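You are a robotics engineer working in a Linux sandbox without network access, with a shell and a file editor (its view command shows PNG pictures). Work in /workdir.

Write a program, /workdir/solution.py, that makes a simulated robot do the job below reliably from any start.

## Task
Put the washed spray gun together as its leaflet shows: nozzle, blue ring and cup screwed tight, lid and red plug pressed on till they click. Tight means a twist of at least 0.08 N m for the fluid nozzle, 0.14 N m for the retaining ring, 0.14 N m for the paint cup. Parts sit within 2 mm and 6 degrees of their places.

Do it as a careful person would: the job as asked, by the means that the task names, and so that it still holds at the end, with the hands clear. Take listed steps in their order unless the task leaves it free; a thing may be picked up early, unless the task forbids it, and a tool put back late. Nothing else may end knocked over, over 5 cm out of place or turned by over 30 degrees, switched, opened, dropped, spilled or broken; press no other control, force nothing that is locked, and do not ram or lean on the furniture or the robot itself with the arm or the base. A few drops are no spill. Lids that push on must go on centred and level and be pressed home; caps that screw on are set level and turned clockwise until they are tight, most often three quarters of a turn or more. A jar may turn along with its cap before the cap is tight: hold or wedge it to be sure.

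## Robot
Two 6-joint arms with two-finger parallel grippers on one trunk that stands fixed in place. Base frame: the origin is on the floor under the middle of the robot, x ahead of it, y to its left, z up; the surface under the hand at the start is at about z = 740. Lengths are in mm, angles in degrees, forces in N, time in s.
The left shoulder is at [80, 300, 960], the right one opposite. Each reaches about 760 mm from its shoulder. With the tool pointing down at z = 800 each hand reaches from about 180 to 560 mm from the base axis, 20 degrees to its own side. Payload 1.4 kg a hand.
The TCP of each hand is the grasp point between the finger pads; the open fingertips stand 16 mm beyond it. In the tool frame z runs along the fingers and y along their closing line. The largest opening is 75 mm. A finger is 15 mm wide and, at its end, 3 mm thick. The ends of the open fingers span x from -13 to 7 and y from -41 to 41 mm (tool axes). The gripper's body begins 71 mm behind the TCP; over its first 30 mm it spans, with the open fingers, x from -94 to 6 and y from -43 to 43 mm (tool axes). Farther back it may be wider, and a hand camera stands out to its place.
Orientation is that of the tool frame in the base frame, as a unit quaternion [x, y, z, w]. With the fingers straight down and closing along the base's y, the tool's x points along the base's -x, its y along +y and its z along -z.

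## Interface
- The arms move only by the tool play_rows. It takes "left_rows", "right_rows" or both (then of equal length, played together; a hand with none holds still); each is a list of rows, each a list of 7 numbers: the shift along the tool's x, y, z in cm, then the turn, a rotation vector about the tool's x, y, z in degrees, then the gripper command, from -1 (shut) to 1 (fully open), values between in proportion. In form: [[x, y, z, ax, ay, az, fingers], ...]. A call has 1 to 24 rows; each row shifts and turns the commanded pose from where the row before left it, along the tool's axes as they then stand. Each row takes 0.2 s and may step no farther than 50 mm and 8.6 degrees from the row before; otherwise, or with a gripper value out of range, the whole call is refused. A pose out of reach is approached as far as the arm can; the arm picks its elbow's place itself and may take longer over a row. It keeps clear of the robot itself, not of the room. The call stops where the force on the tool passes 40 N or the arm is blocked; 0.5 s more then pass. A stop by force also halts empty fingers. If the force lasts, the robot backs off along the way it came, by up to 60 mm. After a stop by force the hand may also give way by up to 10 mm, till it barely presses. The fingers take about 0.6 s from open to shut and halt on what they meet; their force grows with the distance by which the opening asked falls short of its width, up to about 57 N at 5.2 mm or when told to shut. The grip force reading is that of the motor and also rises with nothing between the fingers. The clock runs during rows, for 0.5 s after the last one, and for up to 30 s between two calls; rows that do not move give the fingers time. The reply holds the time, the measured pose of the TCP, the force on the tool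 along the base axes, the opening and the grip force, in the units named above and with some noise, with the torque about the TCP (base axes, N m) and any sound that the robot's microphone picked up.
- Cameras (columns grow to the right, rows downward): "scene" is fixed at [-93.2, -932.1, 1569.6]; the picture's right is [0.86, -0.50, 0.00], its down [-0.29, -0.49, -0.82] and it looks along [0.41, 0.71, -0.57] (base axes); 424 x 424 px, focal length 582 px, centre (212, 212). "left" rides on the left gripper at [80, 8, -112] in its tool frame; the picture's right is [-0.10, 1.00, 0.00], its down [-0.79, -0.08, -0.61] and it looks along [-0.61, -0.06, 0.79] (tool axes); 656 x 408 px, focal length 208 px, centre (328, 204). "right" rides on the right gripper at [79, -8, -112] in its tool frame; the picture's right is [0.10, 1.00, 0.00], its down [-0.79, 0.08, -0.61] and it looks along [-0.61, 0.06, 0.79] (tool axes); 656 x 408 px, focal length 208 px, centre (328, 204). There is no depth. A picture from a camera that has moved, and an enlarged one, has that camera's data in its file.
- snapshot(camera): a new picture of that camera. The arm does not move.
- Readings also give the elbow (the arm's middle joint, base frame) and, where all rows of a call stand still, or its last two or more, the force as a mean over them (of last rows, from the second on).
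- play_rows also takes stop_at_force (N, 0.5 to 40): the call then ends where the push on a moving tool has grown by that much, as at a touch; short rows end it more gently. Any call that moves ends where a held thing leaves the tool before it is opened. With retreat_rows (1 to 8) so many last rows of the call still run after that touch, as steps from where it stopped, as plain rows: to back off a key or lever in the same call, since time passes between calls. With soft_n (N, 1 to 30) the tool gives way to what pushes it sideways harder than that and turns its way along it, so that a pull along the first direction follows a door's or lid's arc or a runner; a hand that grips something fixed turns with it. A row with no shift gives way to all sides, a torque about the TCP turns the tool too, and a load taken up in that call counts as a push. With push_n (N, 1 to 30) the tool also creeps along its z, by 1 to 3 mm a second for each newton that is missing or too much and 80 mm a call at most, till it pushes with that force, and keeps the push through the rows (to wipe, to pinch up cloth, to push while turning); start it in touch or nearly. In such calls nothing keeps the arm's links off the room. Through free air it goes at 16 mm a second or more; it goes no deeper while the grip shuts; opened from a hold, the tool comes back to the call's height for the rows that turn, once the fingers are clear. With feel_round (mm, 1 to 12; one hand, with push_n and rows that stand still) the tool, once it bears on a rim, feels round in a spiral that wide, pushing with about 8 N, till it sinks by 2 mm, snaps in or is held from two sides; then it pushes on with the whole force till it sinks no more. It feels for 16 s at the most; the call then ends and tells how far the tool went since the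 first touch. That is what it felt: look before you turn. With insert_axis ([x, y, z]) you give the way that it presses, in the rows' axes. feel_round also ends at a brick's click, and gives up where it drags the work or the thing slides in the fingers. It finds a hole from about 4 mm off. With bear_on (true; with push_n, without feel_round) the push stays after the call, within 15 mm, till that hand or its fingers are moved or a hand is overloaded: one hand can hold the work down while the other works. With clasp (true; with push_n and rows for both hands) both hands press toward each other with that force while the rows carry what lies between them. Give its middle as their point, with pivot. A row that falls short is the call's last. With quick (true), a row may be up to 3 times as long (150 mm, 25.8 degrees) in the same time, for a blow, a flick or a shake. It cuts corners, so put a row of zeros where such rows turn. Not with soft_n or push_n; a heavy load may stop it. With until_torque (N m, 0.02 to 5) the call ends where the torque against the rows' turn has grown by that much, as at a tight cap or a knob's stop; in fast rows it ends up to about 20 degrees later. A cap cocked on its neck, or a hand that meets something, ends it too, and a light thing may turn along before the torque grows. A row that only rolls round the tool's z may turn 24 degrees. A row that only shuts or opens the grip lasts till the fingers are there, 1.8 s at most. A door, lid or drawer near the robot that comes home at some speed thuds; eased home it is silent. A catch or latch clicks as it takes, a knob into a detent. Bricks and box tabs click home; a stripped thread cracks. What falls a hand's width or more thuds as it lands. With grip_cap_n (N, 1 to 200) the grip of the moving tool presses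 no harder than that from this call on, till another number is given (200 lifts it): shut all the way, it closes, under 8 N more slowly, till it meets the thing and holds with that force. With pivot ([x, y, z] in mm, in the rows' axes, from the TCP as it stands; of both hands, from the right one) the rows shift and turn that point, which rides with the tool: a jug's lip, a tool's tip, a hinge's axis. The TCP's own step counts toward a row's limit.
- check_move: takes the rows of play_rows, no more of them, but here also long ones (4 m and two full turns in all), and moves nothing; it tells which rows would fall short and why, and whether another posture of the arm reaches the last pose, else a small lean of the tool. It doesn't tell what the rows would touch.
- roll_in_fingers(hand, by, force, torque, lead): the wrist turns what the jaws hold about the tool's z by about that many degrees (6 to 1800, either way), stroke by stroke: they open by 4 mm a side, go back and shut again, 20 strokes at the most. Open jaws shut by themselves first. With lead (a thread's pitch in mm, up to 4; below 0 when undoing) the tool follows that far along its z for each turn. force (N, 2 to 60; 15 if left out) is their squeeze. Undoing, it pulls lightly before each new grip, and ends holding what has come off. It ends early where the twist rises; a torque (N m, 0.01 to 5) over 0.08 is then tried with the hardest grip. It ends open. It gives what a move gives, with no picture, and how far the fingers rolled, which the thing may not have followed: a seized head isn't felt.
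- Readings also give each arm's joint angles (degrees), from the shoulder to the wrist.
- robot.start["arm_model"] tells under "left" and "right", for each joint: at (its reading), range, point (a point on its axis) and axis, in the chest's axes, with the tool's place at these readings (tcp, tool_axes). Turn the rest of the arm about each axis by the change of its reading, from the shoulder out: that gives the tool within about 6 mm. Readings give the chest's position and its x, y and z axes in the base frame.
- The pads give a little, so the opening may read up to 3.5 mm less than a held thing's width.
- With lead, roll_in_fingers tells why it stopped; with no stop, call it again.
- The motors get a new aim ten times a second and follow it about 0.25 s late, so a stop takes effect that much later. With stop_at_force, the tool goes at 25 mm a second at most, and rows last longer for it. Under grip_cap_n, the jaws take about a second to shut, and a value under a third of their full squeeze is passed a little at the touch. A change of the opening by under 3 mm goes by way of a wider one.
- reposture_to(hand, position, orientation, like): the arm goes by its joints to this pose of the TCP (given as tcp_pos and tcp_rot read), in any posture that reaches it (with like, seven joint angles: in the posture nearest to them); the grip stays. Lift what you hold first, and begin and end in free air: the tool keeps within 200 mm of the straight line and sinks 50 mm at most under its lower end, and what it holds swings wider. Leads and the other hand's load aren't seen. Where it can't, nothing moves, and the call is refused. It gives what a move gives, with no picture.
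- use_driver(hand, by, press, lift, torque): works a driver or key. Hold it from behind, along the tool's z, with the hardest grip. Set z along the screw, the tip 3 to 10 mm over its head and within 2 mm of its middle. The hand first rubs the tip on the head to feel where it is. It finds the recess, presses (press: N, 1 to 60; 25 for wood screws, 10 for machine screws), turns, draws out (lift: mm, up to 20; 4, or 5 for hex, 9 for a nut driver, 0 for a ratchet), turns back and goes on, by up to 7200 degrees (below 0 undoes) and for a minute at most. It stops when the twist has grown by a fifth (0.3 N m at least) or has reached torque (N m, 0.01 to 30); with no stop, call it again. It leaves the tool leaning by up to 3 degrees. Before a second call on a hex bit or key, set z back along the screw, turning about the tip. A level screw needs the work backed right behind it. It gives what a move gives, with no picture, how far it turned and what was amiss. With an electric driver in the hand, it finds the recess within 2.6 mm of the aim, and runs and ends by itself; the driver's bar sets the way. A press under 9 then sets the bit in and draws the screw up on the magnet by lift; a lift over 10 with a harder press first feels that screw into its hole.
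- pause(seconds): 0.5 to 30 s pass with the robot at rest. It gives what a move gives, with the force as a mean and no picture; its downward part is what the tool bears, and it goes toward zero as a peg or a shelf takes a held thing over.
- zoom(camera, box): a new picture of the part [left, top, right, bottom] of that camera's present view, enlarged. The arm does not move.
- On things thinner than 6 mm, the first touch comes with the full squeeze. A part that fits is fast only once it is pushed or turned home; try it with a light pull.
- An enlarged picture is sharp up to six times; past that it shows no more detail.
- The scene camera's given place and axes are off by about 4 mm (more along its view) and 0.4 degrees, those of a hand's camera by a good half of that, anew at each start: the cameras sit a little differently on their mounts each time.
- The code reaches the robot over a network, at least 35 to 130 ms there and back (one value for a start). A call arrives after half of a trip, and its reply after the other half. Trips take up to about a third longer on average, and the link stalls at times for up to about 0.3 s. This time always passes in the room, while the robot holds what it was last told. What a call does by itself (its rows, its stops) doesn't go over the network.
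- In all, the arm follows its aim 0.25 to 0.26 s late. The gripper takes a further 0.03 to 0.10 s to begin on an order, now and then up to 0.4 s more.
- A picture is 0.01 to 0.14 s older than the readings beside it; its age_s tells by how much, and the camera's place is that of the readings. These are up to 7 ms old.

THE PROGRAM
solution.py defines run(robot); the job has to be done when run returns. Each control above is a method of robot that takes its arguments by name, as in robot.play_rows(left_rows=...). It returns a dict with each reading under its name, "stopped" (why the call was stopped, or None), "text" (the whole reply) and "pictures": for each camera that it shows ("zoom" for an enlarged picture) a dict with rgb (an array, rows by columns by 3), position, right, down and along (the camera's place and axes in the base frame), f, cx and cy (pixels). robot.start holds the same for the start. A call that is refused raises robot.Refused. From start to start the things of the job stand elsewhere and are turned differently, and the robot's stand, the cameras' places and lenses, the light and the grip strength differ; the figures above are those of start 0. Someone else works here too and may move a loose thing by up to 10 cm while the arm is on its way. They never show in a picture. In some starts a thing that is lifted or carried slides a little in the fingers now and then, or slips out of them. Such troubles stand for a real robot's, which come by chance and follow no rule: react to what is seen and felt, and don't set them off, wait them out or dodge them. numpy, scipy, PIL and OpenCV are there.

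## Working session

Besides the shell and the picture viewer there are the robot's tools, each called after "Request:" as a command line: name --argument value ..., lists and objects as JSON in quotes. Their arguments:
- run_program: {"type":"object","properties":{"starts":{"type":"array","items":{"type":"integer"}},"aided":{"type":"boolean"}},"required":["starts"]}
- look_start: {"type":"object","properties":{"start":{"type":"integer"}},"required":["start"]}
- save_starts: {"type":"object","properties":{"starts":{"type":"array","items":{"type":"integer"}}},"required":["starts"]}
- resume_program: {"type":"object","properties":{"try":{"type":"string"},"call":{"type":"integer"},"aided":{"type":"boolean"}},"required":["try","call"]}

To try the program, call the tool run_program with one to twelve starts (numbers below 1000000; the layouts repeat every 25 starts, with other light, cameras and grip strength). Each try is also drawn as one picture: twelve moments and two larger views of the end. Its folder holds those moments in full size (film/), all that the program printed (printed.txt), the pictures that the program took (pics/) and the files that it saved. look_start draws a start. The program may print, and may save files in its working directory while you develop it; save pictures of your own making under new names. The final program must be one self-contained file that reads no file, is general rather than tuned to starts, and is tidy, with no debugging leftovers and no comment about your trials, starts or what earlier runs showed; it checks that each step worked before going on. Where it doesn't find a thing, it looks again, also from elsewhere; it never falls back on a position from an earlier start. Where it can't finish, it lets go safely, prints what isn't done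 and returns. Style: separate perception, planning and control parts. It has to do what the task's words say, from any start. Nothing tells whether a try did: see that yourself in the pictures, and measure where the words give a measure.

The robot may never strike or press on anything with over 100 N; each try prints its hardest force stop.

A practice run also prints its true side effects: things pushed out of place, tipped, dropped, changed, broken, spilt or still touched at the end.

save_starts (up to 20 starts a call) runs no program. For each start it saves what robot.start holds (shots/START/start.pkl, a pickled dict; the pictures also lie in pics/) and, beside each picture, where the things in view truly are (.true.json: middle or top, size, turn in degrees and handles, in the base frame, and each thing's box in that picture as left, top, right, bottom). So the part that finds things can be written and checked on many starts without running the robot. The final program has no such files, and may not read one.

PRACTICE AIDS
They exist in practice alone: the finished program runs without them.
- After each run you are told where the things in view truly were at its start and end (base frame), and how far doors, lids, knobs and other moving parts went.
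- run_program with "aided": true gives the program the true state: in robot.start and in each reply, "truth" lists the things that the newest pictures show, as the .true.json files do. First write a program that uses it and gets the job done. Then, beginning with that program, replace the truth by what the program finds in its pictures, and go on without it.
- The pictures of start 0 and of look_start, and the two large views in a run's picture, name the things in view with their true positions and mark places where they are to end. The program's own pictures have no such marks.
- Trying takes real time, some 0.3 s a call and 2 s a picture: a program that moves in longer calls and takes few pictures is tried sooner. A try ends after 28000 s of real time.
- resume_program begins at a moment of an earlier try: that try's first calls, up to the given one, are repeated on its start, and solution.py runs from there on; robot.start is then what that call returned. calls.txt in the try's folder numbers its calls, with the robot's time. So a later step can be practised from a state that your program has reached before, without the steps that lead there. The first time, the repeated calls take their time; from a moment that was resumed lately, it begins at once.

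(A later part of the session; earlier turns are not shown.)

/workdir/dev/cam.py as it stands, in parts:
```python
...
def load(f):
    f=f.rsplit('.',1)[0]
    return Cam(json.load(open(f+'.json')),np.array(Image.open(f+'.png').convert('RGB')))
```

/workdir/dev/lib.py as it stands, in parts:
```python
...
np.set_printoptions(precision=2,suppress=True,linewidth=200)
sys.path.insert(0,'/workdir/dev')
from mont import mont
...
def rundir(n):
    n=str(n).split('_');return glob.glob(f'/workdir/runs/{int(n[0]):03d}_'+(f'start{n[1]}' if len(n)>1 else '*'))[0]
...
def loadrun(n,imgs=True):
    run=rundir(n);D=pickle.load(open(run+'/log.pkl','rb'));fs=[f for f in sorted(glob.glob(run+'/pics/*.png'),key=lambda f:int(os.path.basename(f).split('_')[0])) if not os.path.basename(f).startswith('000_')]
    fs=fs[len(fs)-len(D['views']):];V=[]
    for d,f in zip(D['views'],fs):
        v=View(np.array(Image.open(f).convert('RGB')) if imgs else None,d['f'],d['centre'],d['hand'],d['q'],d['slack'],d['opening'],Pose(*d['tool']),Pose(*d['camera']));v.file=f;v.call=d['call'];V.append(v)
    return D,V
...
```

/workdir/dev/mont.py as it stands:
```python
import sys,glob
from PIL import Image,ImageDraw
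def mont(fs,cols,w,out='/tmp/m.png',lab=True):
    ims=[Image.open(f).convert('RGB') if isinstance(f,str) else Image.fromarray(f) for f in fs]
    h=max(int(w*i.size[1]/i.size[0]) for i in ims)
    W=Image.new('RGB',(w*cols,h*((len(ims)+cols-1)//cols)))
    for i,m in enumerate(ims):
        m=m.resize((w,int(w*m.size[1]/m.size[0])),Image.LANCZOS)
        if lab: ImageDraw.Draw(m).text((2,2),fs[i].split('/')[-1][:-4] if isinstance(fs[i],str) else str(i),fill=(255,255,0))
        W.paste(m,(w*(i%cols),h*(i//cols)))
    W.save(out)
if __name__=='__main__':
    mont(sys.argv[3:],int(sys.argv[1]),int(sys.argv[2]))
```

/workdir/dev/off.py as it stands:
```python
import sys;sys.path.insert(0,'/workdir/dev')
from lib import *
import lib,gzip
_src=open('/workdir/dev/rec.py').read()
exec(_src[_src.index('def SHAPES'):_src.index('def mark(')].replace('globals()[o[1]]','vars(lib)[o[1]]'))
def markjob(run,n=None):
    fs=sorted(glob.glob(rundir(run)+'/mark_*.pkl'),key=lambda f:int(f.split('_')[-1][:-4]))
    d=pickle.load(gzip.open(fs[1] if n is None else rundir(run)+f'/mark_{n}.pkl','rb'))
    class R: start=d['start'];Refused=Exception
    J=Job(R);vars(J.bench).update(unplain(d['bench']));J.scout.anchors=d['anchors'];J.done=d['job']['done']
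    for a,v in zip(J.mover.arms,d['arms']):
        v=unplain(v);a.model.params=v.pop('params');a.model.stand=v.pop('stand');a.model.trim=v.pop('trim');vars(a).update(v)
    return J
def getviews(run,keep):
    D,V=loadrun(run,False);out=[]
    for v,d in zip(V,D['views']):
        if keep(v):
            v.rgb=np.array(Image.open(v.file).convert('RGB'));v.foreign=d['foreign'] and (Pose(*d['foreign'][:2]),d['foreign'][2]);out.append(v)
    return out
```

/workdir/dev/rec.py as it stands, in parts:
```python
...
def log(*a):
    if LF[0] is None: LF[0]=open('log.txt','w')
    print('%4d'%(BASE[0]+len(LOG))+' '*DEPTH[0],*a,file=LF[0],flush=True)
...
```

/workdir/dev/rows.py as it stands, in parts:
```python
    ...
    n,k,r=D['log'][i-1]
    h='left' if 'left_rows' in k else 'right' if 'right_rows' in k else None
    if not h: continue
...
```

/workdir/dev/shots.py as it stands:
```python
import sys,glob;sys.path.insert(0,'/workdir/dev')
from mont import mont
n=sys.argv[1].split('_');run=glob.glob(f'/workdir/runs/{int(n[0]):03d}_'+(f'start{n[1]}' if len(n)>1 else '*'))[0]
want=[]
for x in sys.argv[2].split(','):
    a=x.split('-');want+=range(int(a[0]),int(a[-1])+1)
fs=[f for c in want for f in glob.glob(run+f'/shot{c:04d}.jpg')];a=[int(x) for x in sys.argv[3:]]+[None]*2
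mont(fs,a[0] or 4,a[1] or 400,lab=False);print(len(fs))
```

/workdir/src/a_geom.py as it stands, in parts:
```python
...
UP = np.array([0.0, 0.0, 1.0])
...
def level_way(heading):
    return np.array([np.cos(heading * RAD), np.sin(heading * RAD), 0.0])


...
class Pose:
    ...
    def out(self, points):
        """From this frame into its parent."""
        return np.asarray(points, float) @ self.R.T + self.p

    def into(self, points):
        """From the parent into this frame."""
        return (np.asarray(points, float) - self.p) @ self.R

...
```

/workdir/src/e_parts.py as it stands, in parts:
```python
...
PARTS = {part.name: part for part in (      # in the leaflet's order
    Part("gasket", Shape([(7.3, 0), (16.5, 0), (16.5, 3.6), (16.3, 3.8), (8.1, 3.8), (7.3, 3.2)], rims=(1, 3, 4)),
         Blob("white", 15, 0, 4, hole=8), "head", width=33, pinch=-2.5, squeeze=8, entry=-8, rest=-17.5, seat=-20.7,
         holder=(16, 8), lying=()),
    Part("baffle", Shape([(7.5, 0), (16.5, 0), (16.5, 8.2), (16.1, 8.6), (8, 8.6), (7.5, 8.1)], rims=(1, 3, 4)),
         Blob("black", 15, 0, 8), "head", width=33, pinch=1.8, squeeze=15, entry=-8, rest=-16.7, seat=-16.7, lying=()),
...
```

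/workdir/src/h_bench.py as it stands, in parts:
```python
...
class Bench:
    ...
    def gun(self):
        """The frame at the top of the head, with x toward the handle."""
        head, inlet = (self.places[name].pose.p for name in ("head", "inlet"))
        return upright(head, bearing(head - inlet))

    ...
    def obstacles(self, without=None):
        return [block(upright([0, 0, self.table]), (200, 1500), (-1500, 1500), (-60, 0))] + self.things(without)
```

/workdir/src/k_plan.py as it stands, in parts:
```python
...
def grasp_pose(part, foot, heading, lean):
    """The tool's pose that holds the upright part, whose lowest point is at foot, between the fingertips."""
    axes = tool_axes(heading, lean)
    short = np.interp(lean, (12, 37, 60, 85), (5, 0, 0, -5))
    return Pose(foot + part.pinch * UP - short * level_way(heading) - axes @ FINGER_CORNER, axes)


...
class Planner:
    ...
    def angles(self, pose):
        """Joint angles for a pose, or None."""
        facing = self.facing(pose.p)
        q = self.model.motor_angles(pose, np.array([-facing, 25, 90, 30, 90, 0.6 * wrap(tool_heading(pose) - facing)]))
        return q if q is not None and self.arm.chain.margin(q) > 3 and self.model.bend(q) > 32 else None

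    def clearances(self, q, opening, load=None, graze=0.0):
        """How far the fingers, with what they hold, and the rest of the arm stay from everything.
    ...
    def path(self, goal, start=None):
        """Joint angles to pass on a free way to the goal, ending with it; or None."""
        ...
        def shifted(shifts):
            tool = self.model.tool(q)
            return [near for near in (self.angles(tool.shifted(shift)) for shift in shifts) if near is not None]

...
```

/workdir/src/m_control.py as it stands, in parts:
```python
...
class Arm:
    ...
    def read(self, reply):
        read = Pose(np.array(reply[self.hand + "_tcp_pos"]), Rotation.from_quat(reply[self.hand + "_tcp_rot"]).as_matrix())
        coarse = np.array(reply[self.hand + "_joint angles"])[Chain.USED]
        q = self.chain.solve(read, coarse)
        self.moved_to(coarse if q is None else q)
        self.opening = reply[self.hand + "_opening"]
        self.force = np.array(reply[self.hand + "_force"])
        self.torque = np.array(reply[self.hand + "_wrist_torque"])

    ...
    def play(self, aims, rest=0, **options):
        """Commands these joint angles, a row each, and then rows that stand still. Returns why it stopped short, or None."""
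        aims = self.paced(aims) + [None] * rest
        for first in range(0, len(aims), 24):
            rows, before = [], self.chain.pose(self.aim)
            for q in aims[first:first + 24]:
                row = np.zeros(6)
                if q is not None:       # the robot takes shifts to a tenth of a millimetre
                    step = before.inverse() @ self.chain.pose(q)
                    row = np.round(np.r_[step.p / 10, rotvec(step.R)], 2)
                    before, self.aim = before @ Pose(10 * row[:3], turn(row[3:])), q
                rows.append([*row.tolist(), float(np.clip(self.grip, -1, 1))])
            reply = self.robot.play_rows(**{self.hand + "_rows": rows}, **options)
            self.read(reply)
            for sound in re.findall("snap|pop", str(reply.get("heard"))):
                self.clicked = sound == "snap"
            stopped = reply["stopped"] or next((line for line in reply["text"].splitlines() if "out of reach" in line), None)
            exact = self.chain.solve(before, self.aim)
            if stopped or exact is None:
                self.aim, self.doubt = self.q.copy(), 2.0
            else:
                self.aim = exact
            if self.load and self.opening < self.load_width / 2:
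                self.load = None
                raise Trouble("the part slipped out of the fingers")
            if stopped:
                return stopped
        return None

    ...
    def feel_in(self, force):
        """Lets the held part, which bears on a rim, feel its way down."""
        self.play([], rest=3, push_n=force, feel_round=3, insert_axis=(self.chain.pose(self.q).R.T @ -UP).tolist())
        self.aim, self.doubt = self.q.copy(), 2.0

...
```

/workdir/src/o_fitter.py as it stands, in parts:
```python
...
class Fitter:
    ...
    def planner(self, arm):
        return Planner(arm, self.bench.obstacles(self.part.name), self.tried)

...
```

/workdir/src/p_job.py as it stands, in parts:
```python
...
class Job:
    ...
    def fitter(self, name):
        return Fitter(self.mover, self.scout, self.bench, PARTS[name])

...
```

View /tmp/m.png

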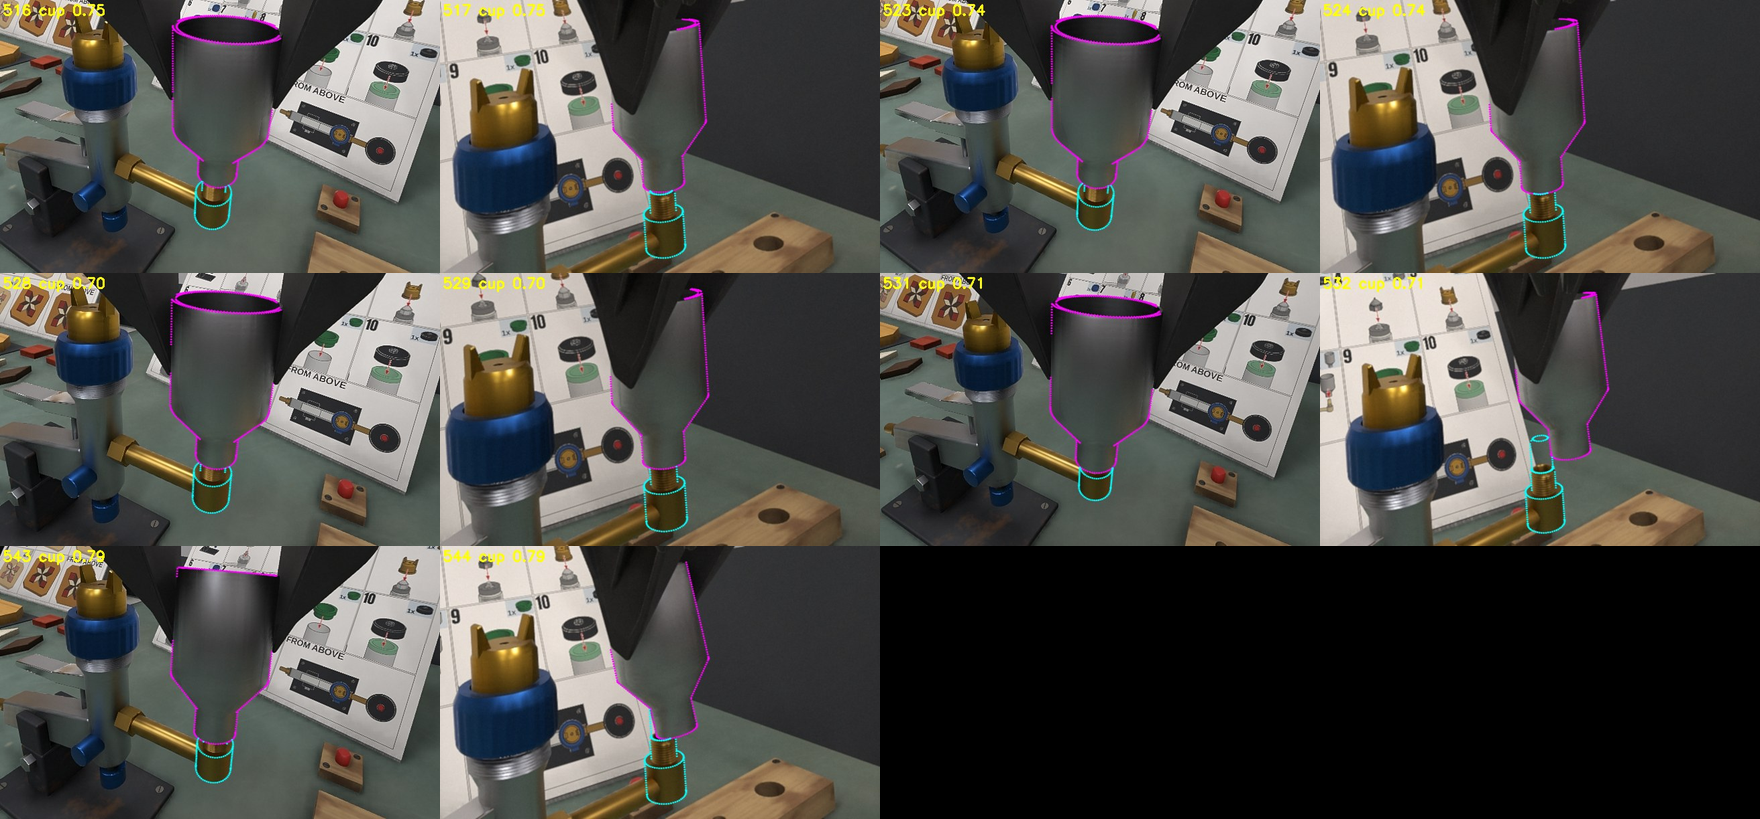

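```bash
cd /workdir && cat > /tmp/a.py <<'E'
import sys;sys.path.insert(0,'/workdir/dev')
from lib import *
D=pickle.load(open(rundir('44_20')+'/log.pkl','rb'))['log']
for i in (524,525,526,529): print(i+1,D[i][1],'\n',D[i][2]['text'][:900])
print()
for r in sorted(glob.glob('runs/*')):
    try: D=pickle.load(open(r+'/log.pkl','rb'))['log']
    except Exception: continue
    for i,(n,k,o) in enumerate(D):
        if 'feel_round' in k:
            h='left' if 'left_rows' in k else 'right';p=[d[2] for d in D[:i] if h+'_tcp_pos' in d[2]][-1]
            nx=[d for d in D[i+1:] if d[0]=='play_rows'][0]
            print(r[5:],i+1,k['push_n'],'dt %.1f'%(o['t']-p['t']),np.round(np.subtract(o[h+'_tcp_pos'],p[h+'_tcp_pos']),1),'rot %.1f'%np.degrees((Rotation.from_quat(o[h+'_tcp_rot'])*Rotation.from_quat(p[h+'_tcp_rot']).inv()).magnitude()),o[h+'_force'],[l[:150] for l in o['text'].split('\n') if l and not l.startswith(('t:','left_','right_','chest'))])
E
python3 /tmp/a.py
```

```text
525 {'right_rows': [[0.11, -0.09, 0.2, 0.21, 0.18, 0.23, -1.0], [0.09, 0.0, 0.13, -0.03, 0.04, -0.05, -1.0], [0.02, 0.01, 0.03, 0.0, -0.04, 0.0, -1.0]], 'stop_at_force': 15} 
 t: 886.2
left_tcp_pos: [342.6, -42.2, 992.2]
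left_tcp_rot: [0.276, 0.856, -0.14, 0.415]
left_force: [-0.4, 1.5, -0.3]
left_wrist_torque: [0.03, 0.01, -0.02]
left_opening: 3.9
left_gripper_force: 0.1
left_joint angles: [54.6, 4.1, 0.0, 110.4, 15.0, 104.2, 12.2]
left_elbow: [82.0, 268.0, 1223.0]
right_tcp_pos: [471.8, -140.3, 940.8]
right_tcp_rot: [-0.155, 0.941, 0.055, 0.294]
right_force: [-3.9, -0.9, -1.4]
right_wrist_torque: [-0.03, -0.02, 0.0]
right_opening: 49.4
right_gripper_force: 32.9
right_joint angles: [21.3, 16.1, 0.0, 99.1, 29.9, 90.8, 2.3]
right_elbow: [147.0, -265.8, 1214.1]
right joints allow a turn about the tool's z of: [120.0, -120.0]
chest position: [0.1, -0.0, 959.8]
chest axes: [[1.0, 0.0, 0.0], [0.0, 1.0, 0.0], [0.0, 0.0, 1.0]]
526 {'right_rows': [[0.04, 0.17, 0.04, -0.14, 0.0, -0.08, -1.0], [0.1, -0.0, 0.13, 0.02, 0.05, 0.0, -1.0], [0.01, -0.0, 0.03, -0.01, -0.04, 0.0, -1.0]], 'stop_at_force': 15} 
 t: 887.4
left_tcp_pos: [342.7, -42.3, 992.2]
left_tcp_rot: [0.276, 0.856, -0.14, 0.415]
left_force: [-0.9, 0.8, 0.4]
left_wrist_torque: [0.05, 0.01, -0.02]
left_opening: 3.9
left_gripper_force: 0.0
left_joint angles: [54.6, 4.1, 0.0, 110.3, 15.0, 104.2, 12.2]
left_elbow: [83.1, 268.2, 1222.9]
right_tcp_pos: [470.9, -138.3, 940.6]
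right_tcp_rot: [-0.157, 0.941, 0.055, 0.295]
right_force: [1.0, 0.1, 5.7]
right_wrist_torque: [-0.06, 0.19, 0.03]
right_opening: 49.4
right_gripper_force: 32.3
right_joint angles: [21.5, 16.1, 0.0, 99.3, 29.7, 90.9, 2.3]
right_elbow: [147.0, -265.8, 1214.1]
right joints allow a turn about the tool's z of: [120.0, -120.0]
chest position: [-0.0, -0.0, 959.8]
chest axes: [[1.0, 0.0, 0.0001], [0.0, 1.0, 0.0], [-0.0001, 0.0, 1.0]]
527 {'right_rows': [[0.0, 0.0, 0.0, 0.0, 0.0, 0.0, -1.0], [0.0, 0.0, 0.0, 0.0, 0.0, 0.0, -1.0], [0.0, 0.0, 0.0, 0.0, 0.0, 0.0, -1.0]], 'push_n': 5, 'feel_round': 3, 'insert_axis': [0.5723542550542059, -0.010878212929283884, 0.8199343090789711]} 
 t: 904.2
left_tcp_pos: [342.7, -42.4, 992.4]
left_tcp_rot: [0.275, 0.856, -0.14, 0.415]
left_force: [-0.6, 0.4, 0.0]
left_mean force: [-0.5, 0.94, 0.14]
left_wrist_torque: [0.0, 0.03, -0.03]
left_opening: 3.9
left_gripper_force: 0.0
left_joint angles: [54.6, 4.1, 0.0, 110.3, 15.0, 104.2, 12.2]
left_elbow: [83.1, 268.2, 1222.9]
right_tcp_pos: [468.7, -139.2, 940.7]
right_tcp_rot: [-0.152, 0.93, 0.062, 0.328]
right_force: [2.3, 1.5, 7.5]
right_mean force: [-0.31, -0.21, 6.22]
right_wrist_torque: [0.0, 0.06, -0.05]
right_opening: 49.2
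right_gripper_force: 31.7
right_joint angles: [21.6, 12.6, 0.0, 105.5, 22.8, 90.9, 2.6]
right_elbow: [132.0, -270.9, 1217.8]
right joints allow a turn about the tool's z of: [120.0, -120.0]
the right tool went since the first touch: [-1.0, -0.3, -0.4]
chest position: [-0.0, -0.0, 959.8]
chest axes: [[1.0, 0.0, 0.0001], [0.0, 1.0, 0.0], [-0.0001, 0.0, 1.0]]
530 {'right_rows': [[-0.1, -0.0, -0.27, -0.12, -0.13, -0.02, -1.0], [-0.18, -0.0, -0.22, 0.0, 0.01, -0.01, -1.0], [-0.22, 0.0, -0.28, 0.0, 0.01, 0.0, -1.0], [-0.22, 0.0, -0.28, 0.0, 0.01, 0.0, -1.0], [-0.23, 0.01, -0.27, 0.0, 0.01, 0.0, -1.0], [-0.22, -0.0, -0.28, 0.0, 0.01, -0.0, -1.0], [-0.18, -0.17, -0.22, 0.15, 0.0, 0.18, -1.0], [-0.09, 0.04, -0.11, -0.04, 0.01, -0.05, -1.0]], 'stop_at_force': 20} 
 t: 907.4
left_tcp_pos: [342.7, -42.5, 992.4]
left_tcp_rot: [0.275, 0.856, -0.14, 0.415]
left_force: [0.3, 0.3, 0.5]
left_wrist_torque: [0.04, 0.03, -0.01]
left_opening: 3.9
left_gripper_force: 0.0
left_joint angles: [54.6, 4.1, 0.0, 110.3, 15.0, 104.2, 12.2]
left_elbow: [83.1, 268.2, 1222.9]
right_tcp_pos: [457.0, -144.6, 953.0]
right_tcp_rot: [-0.155, 0.941, 0.056, 0.297]
right_force: [-0.1, 0.3, -3.2]
right_wrist_torque: [0.0, -0.05, -0.01]
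right_opening: 49.2
right_gripper_force: 31.6
right_joint angles: [21.5, 12.2, 0.0, 101.5, 31.3, 90.9, 2.5]
right_elbow: [129.9, -271.8, 1218.1]
right joints allow a turn about the tool's z of: [120.0, -120.0]
chest position: [0.1, -0.0, 959.8]
chest axes: [[1.0, 0.0, 0.0], [0.0, 1.0, 0.0], [0.0, 0.0, 1.0]]
heard: thud

037_start10 35 5 dt 7.0 [  2.4  -0.6 -10.5] rot 1.1 [-0.9, 0.0, 3.0] ["right joints allow a turn about the tool's z of: [120.0, -120.0]", 'the right tool went since the first touch: [2.5, 0.4, -8.0]', 'stopped in row 3 (right hand): it sank and bears again, or is held from two sides; the commanded pose is now the measured one']
037_start10 51 5 dt 15.9 [ 1.5 -2.7 -9.5] rot 1.0 [2.5, 1.9, 5.4] ["right joints allow a turn about the tool's z of: [120.0, -120.0]", 'the right tool went since the first touch: [1.7, -1.1, -8.2]', 'stopped in row 3 (right hand): it sank and bears again, or is held from two sides; the commanded pose is now the measured one']
037_start10 63 8 dt 4.2 [  0.    0.8 -10.1] rot 1.2 [3.3, 1.1, 5.7] ["right joints allow a turn about the tool's z of: [120.0, -120.0]", 'the right tool went since the first touch: [1.2, 1.2, -8.2]', 'stopped in row 3 (right hand): it sank and bears again, or is held from two sides; the commanded pose is now the measured one']
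037_start10 73 8 dt 6.8 [  2.    0.8 -10.3] rot 0.9 [3.2, 0.8, 4.5] ["right joints allow a turn about the tool's z of: [120.0, -120.0]", 'the right tool went since the first touch: [1.9, 1.6, -8.1]', 'stopped in row 3 (right hand): it sank and bears again, or is held from two sides; the commanded pose is now the measured one']
037_start10 96 3 dt 15.2 [  2.5   1.3 -11.3] rot 0.7 [2.2, 0.2, 4.0] ["right joints allow a turn about the tool's z of: [120.0, -120.0]", 'the right tool went since the first touch: [2.3, 0.5, -8.1]', 'stopped in row 3 (right hand): it sank and bears again, or is held from two sides; the commanded pose is now the measured one']
037_start10 112 3 dt 14.7 [ 0.6 -2.5 -9.8] rot 2.2 [4.1, 2.0, 3.4] ["right joints allow a turn about the tool's z of: [120.0, -120.0]", 'the right tool went since the first touch: [1.5, -0.7, -8.3]', 'stopped in row 3 (right hand): it sank and bears again, or is held from two sides; the commanded pose is now the measured one']
039_start28 396 5 dt 11.7 [-0.3  1.8 -4.5] rot 0.8 [-0.7, -0.6, 2.9] ["right joints allow a turn about the tool's z of: [120.0, -110.0]", 'the right tool went since the first touch: [0.2, 0.8, -5.3]', 'stopped in row 3 (right hand): it sank and bears again, or is held from two sides; the commanded pose is now the measured one']
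039_start28 399 5 dt 16.9 [-1.5  2.3 -0.1] rot 1.0 [-3.6, -2.6, 4.8] ["right joints allow a turn about the tool's z of: [120.0, -110.0]", 'the right tool went since the first touch: [0.1, -0.1, -0.2]']
039_start28 749 8 dt 4.0 [ 0.4 -0.5 -5.8] rot 0.5 [-2.5, -1.0, 1.1] ["right joints allow a turn about the tool's z of: [120.0, -110.0]", 'the right tool went since the first touch: [-0.1, -0.4, -1.0]', 'heard: snap', 'stopped in row 3 (right hand): it sank and bears again, or is held from two sides; the commanded pose is now the measured one']
039_start4 374 5 dt 2.6 [  0.8  -0.8 -11.2] rot 0.4 [-2.2, 1.8, 0.2] ["left joints allow a turn about the tool's z of: [120.0, -120.0]", 'the left tool went since the first touch: [1.1, -0.5, -12.0]', 'stopped in row 3 (left hand): it sank and bears again, or is held from two sides; the commanded pose is now the measured one']
039_start4 605 5 dt 3.6 [ 1.7 -0.5 -8. ] rot 0.6 [-0.6, -0.8, 0.3] ["right joints allow a turn about the tool's z of: [120.0, -120.0]", 'the right tool went since the first touch: [1.4, 0.1, -8.0]', 'stopped in row 3 (right hand): it sank and bears again, or is held from two sides; the commanded pose is now the measured one']
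039_start4 751 8 dt 3.9 [  0.9   1.3 -15.4] rot 0.9 [-1.7, -0.2, 3.3] ["right joints allow a turn about the tool's z of: [120.0, -120.0]", 'the right tool went since the first touch: [1.3, 0.7, -5.7]', 'heard: snap', 'stopped in row 3 (right hand): it sank and bears again, or is held from two sides; the commanded pose is now the measured one']
040_start51 710 8 dt 3.2 [ 1.6 -0.5 -5.6] rot 0.5 [-0.6, 0.9, 3.0] ["right joints allow a turn about the tool's z of: [120.0, -120.0]", 'the right tool went since the first touch: [1.0, -0.1, -6.0]', 'heard: snap', 'stopped in row 3 (right hand): it sank and bears again, or is held from two sides; the commanded pose is now the measured one']
040_start55 780 8 dt 3.1 [  0.7   0.3 -14.7] rot 0.7 [-1.0, -0.5, 2.5] ["right joints allow a turn about the tool's z of: [110.0, -120.0]", 'the right tool went since the first touch: [0.5, 0.1, -14.8]', 'heard: snap', 'stopped in row 3 (right hand): it sank and bears again, or is held from two sides; the commanded pose is now the measured one']
040_start56 838 8 dt 3.0 [ -0.1  -0.5 -13.1] rot 0.5 [2.3, 0.1, 4.5] ["right joints allow a turn about the tool's z of: [120.0, -120.0]", 'the right tool went since the first touch: [-0.1, 0.4, -13.8]', 'stopped in row 3 (right hand): it sank and bears again, or is held from two sides; the commanded pose is now the measured one']
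040_start57 666 8 dt 2.7 [ 1.1 -0.5 -6. ] rot 0.7 [-0.4, -0.2, 1.5] ["right joints allow a turn about the tool's z of: [110.0, -120.0]", 'the right tool went since the first touch: [0.3, 1.0, -5.9]', 'heard: snap', 'stopped in row 3 (right hand): it sank and bears again, or is held from two sides; the commanded pose is now the measured one']
040_start58 658 8 dt 6.1 [ -0.1   1.2 -13.5] rot 1.9 [-0.5, -1.4, 2.0] ["right joints allow a turn about the tool's z of: [120.0, -120.0]", 'the right tool went since the first touch: [0.2, 0.3, -13.9]', 'stopped in row 3 (right hand): it sank and bears again, or is held from two sides; the commanded pose is now the measured one']
040_start59 798 8 dt 2.3 [-0.8  0.9 -8.2] rot 0.4 [-0.2, 0.5, 2.7] ["right joints allow a turn about the tool's z of: [120.0, -120.0]", 'the right tool went since the first touch: [-0.8, -0.4, -7.8]', 'stopped in row 3 (right hand): it sank and bears again, or is held from two sides; the commanded pose is now the measured one']
040_start61 749 8 dt 4.7 [  2.5   1.  -11.9] rot 1.1 [-0.4, -0.3, 2.6] ["right joints allow a turn about the tool's z of: [120.0, -120.0]", 'the right tool went since the first touch: [2.3, 0.3, -10.7]', 'stopped in row 3 (right hand): it sank and bears again, or is held from two sides; the commanded pose is now the measured one']
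040_start61 764 8 dt 7.4 [  0.3   0.9 -14.7] rot 1.9 [-3.7, -1.6, 2.7] ["right joints allow a turn about the tool's z of: [120.0, -120.0]", 'the right tool went since the first touch: [-0.2, 0.8, -14.4]', 'stopped in row 3 (right hand): it sank and bears again, or is held from two sides; the commanded pose is now the measured one']
041_start76 618 5 dt 2.7 [ -0.6   1.3 -11.3] rot 0.2 [0.0, -0.8, 1.6] ["left joints allow a turn about the tool's z of: [120.0, -120.0]", 'the left tool went since the first touch: [-1.4, 0.8, -11.5]', 'stopped in row 3 (left hand): it sank and bears again, or is held from two sides; the commanded pose is now the measured one']
041_start77 450 5 dt 4.8 [ 1.1  0.1 -9.7] rot 3.0 [-1.7, 1.1, 2.0] ["left joints allow a turn about the tool's z of: [120.0, -110.0]", 'the left tool went since the first touch: [0.4, 1.1, -9.9]', 'stopped in row 3 (left hand): it sank and bears again, or is held from two sides; the commanded pose is now the measured one']
041_start80 520 5 dt 2.7 [ -0.8   1.1 -11. ] rot 0.1 [-1.4, 1.6, 2.2] ["left joints allow a turn about the tool's z of: [120.0, -120.0]", 'the left tool went since the first touch: [-0.9, 1.3, -11.4]', 'stopped in row 3 (left hand): it sank and bears again, or is held from two sides; the commanded pose is now the measured one']
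042_start12 549 5 dt 3.8 [ 1.7  1.2 -7.5] rot 0.6 [-1.2, -0.6, 0.7] ["right joints allow a turn about the tool's z of: [120.0, -120.0]", 'the right tool went since the first touch: [1.9, 0.7, -8.2]', 'stopped in row 3 (right hand): it sank and bears again, or is held from two sides; the commanded pose is now the measured one']
042_start12 689 8 dt 2.8 [  1.    0.7 -14.9] rot 0.7 [-0.6, 0.0, 2.0] ["right joints allow a turn about the tool's z of: [120.0, -120.0]", 'the right tool went since the first touch: [0.1, -0.3, -14.5]', 'heard: snap', 'stopped in row 3 (right hand): it sank and bears again, or is held from two sides; the commanded pose is now the measured one']
042_start13 656 8 dt 2.8 [-1.8 -0.7 -9.7] rot 0.5 [-1.2, -0.4, 2.5] ["right joints allow a turn about the tool's z of: [120.0, -120.0]", 'the right tool went since the first touch: [-1.8, -1.6, -10.2]', 'stopped in row 3 (right hand): it sank and bears again, or is held from two sides; the commanded pose is now the measured one']
042_start14 691 8 dt 17.0 [ 1.2 -1.1 -9.5] rot 2.0 [-8.6, -1.1, 9.5] ["right joints allow a turn about the tool's z of: [120.0, -120.0]", 'the right tool went since the first touch: [0.0, 0.3, -7.1]']
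042_start16 666 8 dt 16.8 [ 0.   0.8 -4.4] rot 5.5 [-4.8, -2.8, 12.3] ["right joints allow a turn about the tool's z of: [120.0, -120.0]", 'the right tool went since the first touch: [0.2, 1.1, -2.4]']
042_start18 434 5 dt 4.3 [  0.6   1.3 -10.9] rot 0.5 [-1.2, 0.5, 1.7] ["left joints allow a turn about the tool's z of: [110.0, -120.0]", 'the left tool went since the first touch: [0.2, 1.3, -11.6]', 'stopped in row 3 (left hand): it sank and bears again, or is held from two sides; the commanded pose is now the measured one']
044_start19 740 8 dt 2.3 [-0.9  0.  -9.1] rot 0.5 [-0.9, 0.0, 2.8] ["right joints allow a turn about the tool's z of: [120.0, -120.0]", 'the right tool went since the first touch: [-1.1, -0.8, -9.2]', 'stopped in row 3 (right hand): it sank and bears again, or is held from two sides; the commanded pose is now the measured one']
044_start19 743 8 dt 3.9 [-0.5  1.1 -5. ] rot 0.4 [-1.2, -0.6, 2.6] ["right joints allow a turn about the tool's z of: [120.0, -120.0]", 'the right tool went since the first touch: [-0.5, 1.3, -5.8]', 'heard: snap', 'stopped in row 3 (right hand): it sank and bears again, or is held from two sides; the commanded pose is now the measured one']
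044_start20 527 5 dt 16.8 [-2.2 -0.9  0.1] rot 4.1 [2.3, 1.5, 7.5] ["right joints allow a turn about the tool's z of: [120.0, -120.0]", 'the right tool went since the first touch: [-1.0, -0.3, -0.4]']
044_start20 711 8 dt 2.4 [ 1.8  0.3 -5.7] rot 0.5 [-1.1, 0.1, 4.0] ["right joints allow a turn about the tool's z of: [120.0, -120.0]", 'the right tool went since the first touch: [1.5, 0.6, -5.1]', 'stopped in row 3 (right hand): it sank and bears again, or is held from two sides; the commanded pose is now the measured one']
044_start22 787 8 dt 6.7 [-1.5  1.7 -5.7] rot 1.8 [-4.8, -2.4, -1.8] ["right joints allow a turn about the tool's z of: [120.0, -120.0]", 'the right tool went since the first touch: [-1.3, 0.6, -5.8]', 'heard: snap', 'stopped in row 3 (right hand): it sank and bears again, or is held from two sides; the commanded pose is now the measured one']
044_start40 126 5 dt 12.9 [ 2.2 -1.7 -5. ] rot 3.3 [-0.4, 0.0, 4.9] ["left joints allow a turn about the tool's z of: [110.0, -120.0]", 'the left tool went since the first touch: [1.5, -1.6, -4.4]', 'stopped in row 3 (left hand): it sank and bears again, or is held from two sides; the commanded pose is now the measured one']
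044_start40 146 5 dt 8.1 [ 0.1 -2.2 -3.9] rot 4.9 [-0.2, 0.3, 0.2] ["left joints allow a turn about the tool's z of: [110.0, -110.0]", 'the left tool went since the first touch: [0.6, -1.6, -4.9]', 'stopped in row 3 (left hand): it sank and bears again, or is held from two sides; the commanded pose is now the measured one']
044_start40 150 5 dt 17.4 [-3.8 -1.1 -6.3] rot 8.1 [2.1, -0.9, 8.7] ["left joints allow a turn about the tool's z of: [110.0, -120.0]", 'the left tool went since the first touch: [-0.2, 0.8, -1.9]']
044_start40 776 8 dt 4.2 [ -0.2  -1.5 -14. ] rot 0.8 [-5.2, -0.3, -1.6] ["right joints allow a turn about the tool's z of: [120.0, -120.0]", 'the right tool went since the first touch: [-0.6, -0.5, -14.6]', 'heard: snap', 'stopped in row 3 (right hand): it sank and bears again, or is held from two sides; the commanded pose is now the measured one']
044_start43 397 5 dt 8.5 [ 1.2  1.4 -3.6] rot 3.8 [-3.0, 3.0, 1.3] ["left joints allow a turn about the tool's z of: [110.0, -120.0]", 'the left tool went since the first touch: [1.2, 2.0, -3.6]', 'stopped in row 3 (left hand): it sank and bears again, or is held from two sides; the commanded pose is now the measured one']
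044_start43 401 5 dt 16.8 [ 0.5  6.8 -4.5] rot 7.6 [-1.7, -3.6, 7.0] ["left joints allow a turn about the tool's z of: [110.0, -120.0]", 'the left tool went since the first touch: [-1.9, 2.6, -2.6]']
```

```bash
cd /workdir && sed -n '/mark nozzle/,$p' runs/044_start24/log.txt | grep -v 'aim_camera\|stroke:' | cut -c1-250 | head -12; grep -n "find_parts: clutter" runs/044_start24/log.txt | head -2 | cut -c1-400; ls runs/044_start24/mark*; python3 dev/shots.py 44_24 186-200 4 440
```

```text
 195 == mark nozzle call 195 t None cpu 50
 195 MOUNT nozzle 0
 195  all_in_place [453.45  85.6  736.16]
 198   spot_part: air cap left guess [517.91 151.21 734.59] -> [1.32 1.25 0.19] y65 s0.82 n405 c0.82 
 199   spot_part: ring left guess [595.88 123.64 734.78] -> [1.19 1.92 0.43] y-0 s0.77 n411 c0.92 
 200   spot_part: nozzle left guess [453.45  85.6  736.16] -> [0.55 1.14 0.16] y7 s0.82 n370 c0.74 
 200  way_to_gun: None
 200  way_to_move: None
 200  !! TROUBLE nozzle no hand can take it
 200 recover _ 1
 201 == mark nozzle call 201 t 282.3 cpu 52
 201 MOUNT nozzle 1
32:  79  find_parts: clutter [ 513 -447  570   69   30] [246 418  13  19   9] [447 142  49  49   8] [488 370  64  33  18] [584 450 249  57  30] [494 300  28  58  18] [ 534 -271  139   79   22] [605 301  31  64  15] [600 372  28  61  18] [ 615 -226   49   49   12] [699 295  49  61  21] [699 372  46  61  21]
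153: 268   find_parts: clutter [ 513 -447  570   69   30] [449 142  49  52   8] [488 370  31  64  18] [584 450 249  57  30] [492 300  28  55  18] [ 536 -271  139   82   22] [603 300  28  61  18] [599 372  28  58  18] [ 615 -225   46   49   12] [699 295  49  61  21] [699 373  49  61  21]
runs/044_start24/mark_145.pkl
runs/044_start24/mark_195.pkl
runs/044_start24/mark_201.pkl
runs/044_start24/mark_269.pkl
runs/044_start24/mark_337.pkl
runs/044_start24/mark_405.pkl
runs/044_start24/mark_473.pkl
runs/044_start24/mark_539.pkl
runs/044_start24/mark_607.pkl
runs/044_start24/mark_79.pkl
7
```

View /tmp/m.png

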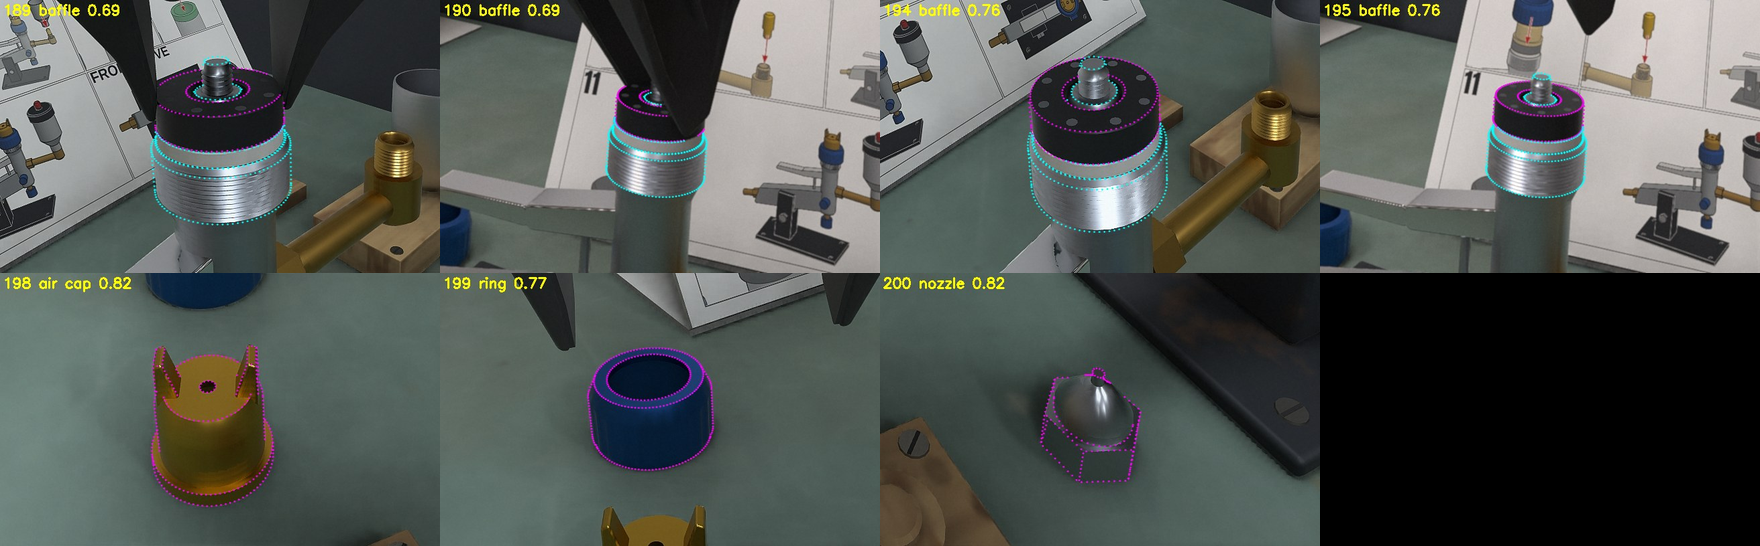

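```bash
cd /workdir && cat > /tmp/a.py <<'E'
import sys;sys.path.insert(0,'/workdir/dev')
from off import *
J=markjob('44_24',195);F=J.fitter('nozzle');B=J.bench;b=B.loose['nozzle'];part=PARTS['nozzle']
print(B.gun.p,B.gun.into(b.pose.p),b.yaw)
obs=B.obstacles('nozzle')
for arm in J.mover.arms:
  P=F.planner(arm)
  for lean in (10,20,30,40,45,50,55):
    for h in b.yaw+np.array([-120,-60,0,60]):
        pose=grasp_pose(part,b.pose.p,h,lean);out=[]
        for sh in (0*UP,22*UP,45*UP,22*(UP-.6*level_way(h)),45*(UP-.6*level_way(h)),20*(.4*UP-level_way(h)),45*(.4*UP-level_way(h))):
            q=P.angles(pose.shifted(sh))
            out.append('   --   ' if q is None else '%3d %3d|'%P.clearances(q,31,graze=4))
        if any('|' in o for o in out): print(arm.hand,lean,int(h),' '.join(out))
E
python3 /tmp/a.py
```

```text
[467.91 -57.19 916.43] [ 142.9    13.24 -180.27] 7.207078741502817
left 10 -112  -6 -22| -11  -9|  -6  10|  -4  -9|   2  15|  -3 -22|   4  -1|
left 10 -52 -10 -30|  -4 -11|  -2  11|  -4  -8|  13  17|   0 -16|  15   6|
left 10 7  -2  -4|  -3  -3|  -5  10|  -8  -3|   4  14| -11 -10|  -3  -1|
left 10 67  -4   3|  -4   3|  -5  16| -10  -8|  -9   2|  -6 -17| -10 -24|
left 20 -112  -5 -20| -10   1|  -7  22|  -7   3|   3  30|  -1  -5|   9  20|
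left 20 -52  -4 -15|   1   3|  -1  24|  -4   8|  14  34|  -2   1|  16  27|
left 20 7  -3 -10|  -6  -1|  -6  17|  -7   0|   3  22|  -6  -3|   3   5|
left 20 67  -5 -10|  -6 -12|  -5   4|  -9 -21|  -8  -1|  -5 -26| -11 -19|
left 30 -112  -5  -6|  -8  12|  -6  33|  -4  18|   3  45|  -4  14|  13  40|
left 30 -52   2   1|   0  16|  -2  36|  -3  24|  14  50|   0  21|  16  47|
left 30 7  -4  -6|  -7   2|  -5  20|  -4   9|   9  33|  -6   1|  14  18|
left 30 67  -2 -13|  -5 -26|  -6  -4|  -7 -26|  -8  -6|  -5 -17| -14 -14|
left 40 -112  -4  12|  -5  26|  -6  44|  -5  35|   5  61|  -3  34|  16  45|
left 40 -52   0  20|  -2  32|  -3  49|  -1  42|  14  67|   5  41|  16  57|
left 40 7 -11  -2|  -8  11|  -4  25|   1  19|  15  44|   7  11|  21  34|
left 40 67  -3 -16|  -4 -23|  -6 -13|  -8 -18|  -8 -10| -12 -26| -17 -20|
left 45 -112   0  23|  -4  34|  -6  51|  -5  45|   6  64|  -1  34|  15  32|
left 45 -52  -1  26|  -3  41|  -3  56|   0  48|  15  71|   8  34|  16  44|
left 45 7  -7   1|  -8  18|  -4  29|   2  24|  16  49|  10  19|  24  43|
left 45 67  -7 -23|  -5 -19|  -6 -17|  -9 -23|    --       --       --   
left 50 -112   0  13|  -6  35|  -6  50|  -3  35|   7  51|   0  21|  13  19|
left 50 -52  -3  13|  -3  35|  -3  58|   2  35|  17  58|   9  21|  16  31|
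left 50 7  -5   8|  -6  22|  -4  34|   3  30|  17  55|  11  21|  24  31|
left 55 -112  -1   0|  -7  22|  -6  43|  -2  22|   8  38|   1   8|    --   
left 55 -52  -2   0|  -3  22|  -3  45|   3  22|  18  45|   9   8|  16  18|
left 55 7  -1   0|  -5  22|  -5  39|   4  22|  18  45|  13   8|  24  18|
right 10 7    --       --       --       --       --       --     -4  -1|
right 10 67    --       --       --       --       --       --    -10 -24|
right 20 7  -3 -10|  -6  -1|  -6  17|  -7   0|   3  22|  -6  -3|   3   5|
right 20 67  -5 -10|  -6 -12|  -5   4|  -9 -21|  -8  -1|  -5 -26| -11 -19|
right 30 7  -4  -6|  -7   2|  -5  20|  -4   9|   9  33|  -6   1|  14  18|
right 30 67  -2 -13|  -5 -26|  -6  -4|  -7 -26|  -8  -6|  -5 -17| -14 -14|
right 40 7 -11  -2|  -8  11|  -4  25|   1  19|  15  44|   7  11|  21  34|
right 40 67  -3 -16|  -4 -23|  -6 -13|  -8 -18|  -8 -10| -12 -26| -17 -15|
right 45 7  -7   1|  -8  18|  -4  29|   2  24|  16  49|  10  19|  24  43|
right 45 67  -7 -23|  -5 -17|  -6 -17|  -9 -16|  -8 -11| -16 -25| -17 -14|
right 50 7  -5   8|  -6  22|  -4  34|   3  30|  17  55|  11  21|  24  31|
right 50 67  -9 -27|  -5 -19|  -6 -19| -10 -18|  -8  -9| -19 -20| -17 -11|
right 55 7  -1   0|  -5  22|  -5  39|   4  22|  18  45|  13   8|  24  18|
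right 55 67 -11 -33|  -6 -22|  -7 -17| -12 -19|  -7  -6| -15 -16| -15  -8|
```

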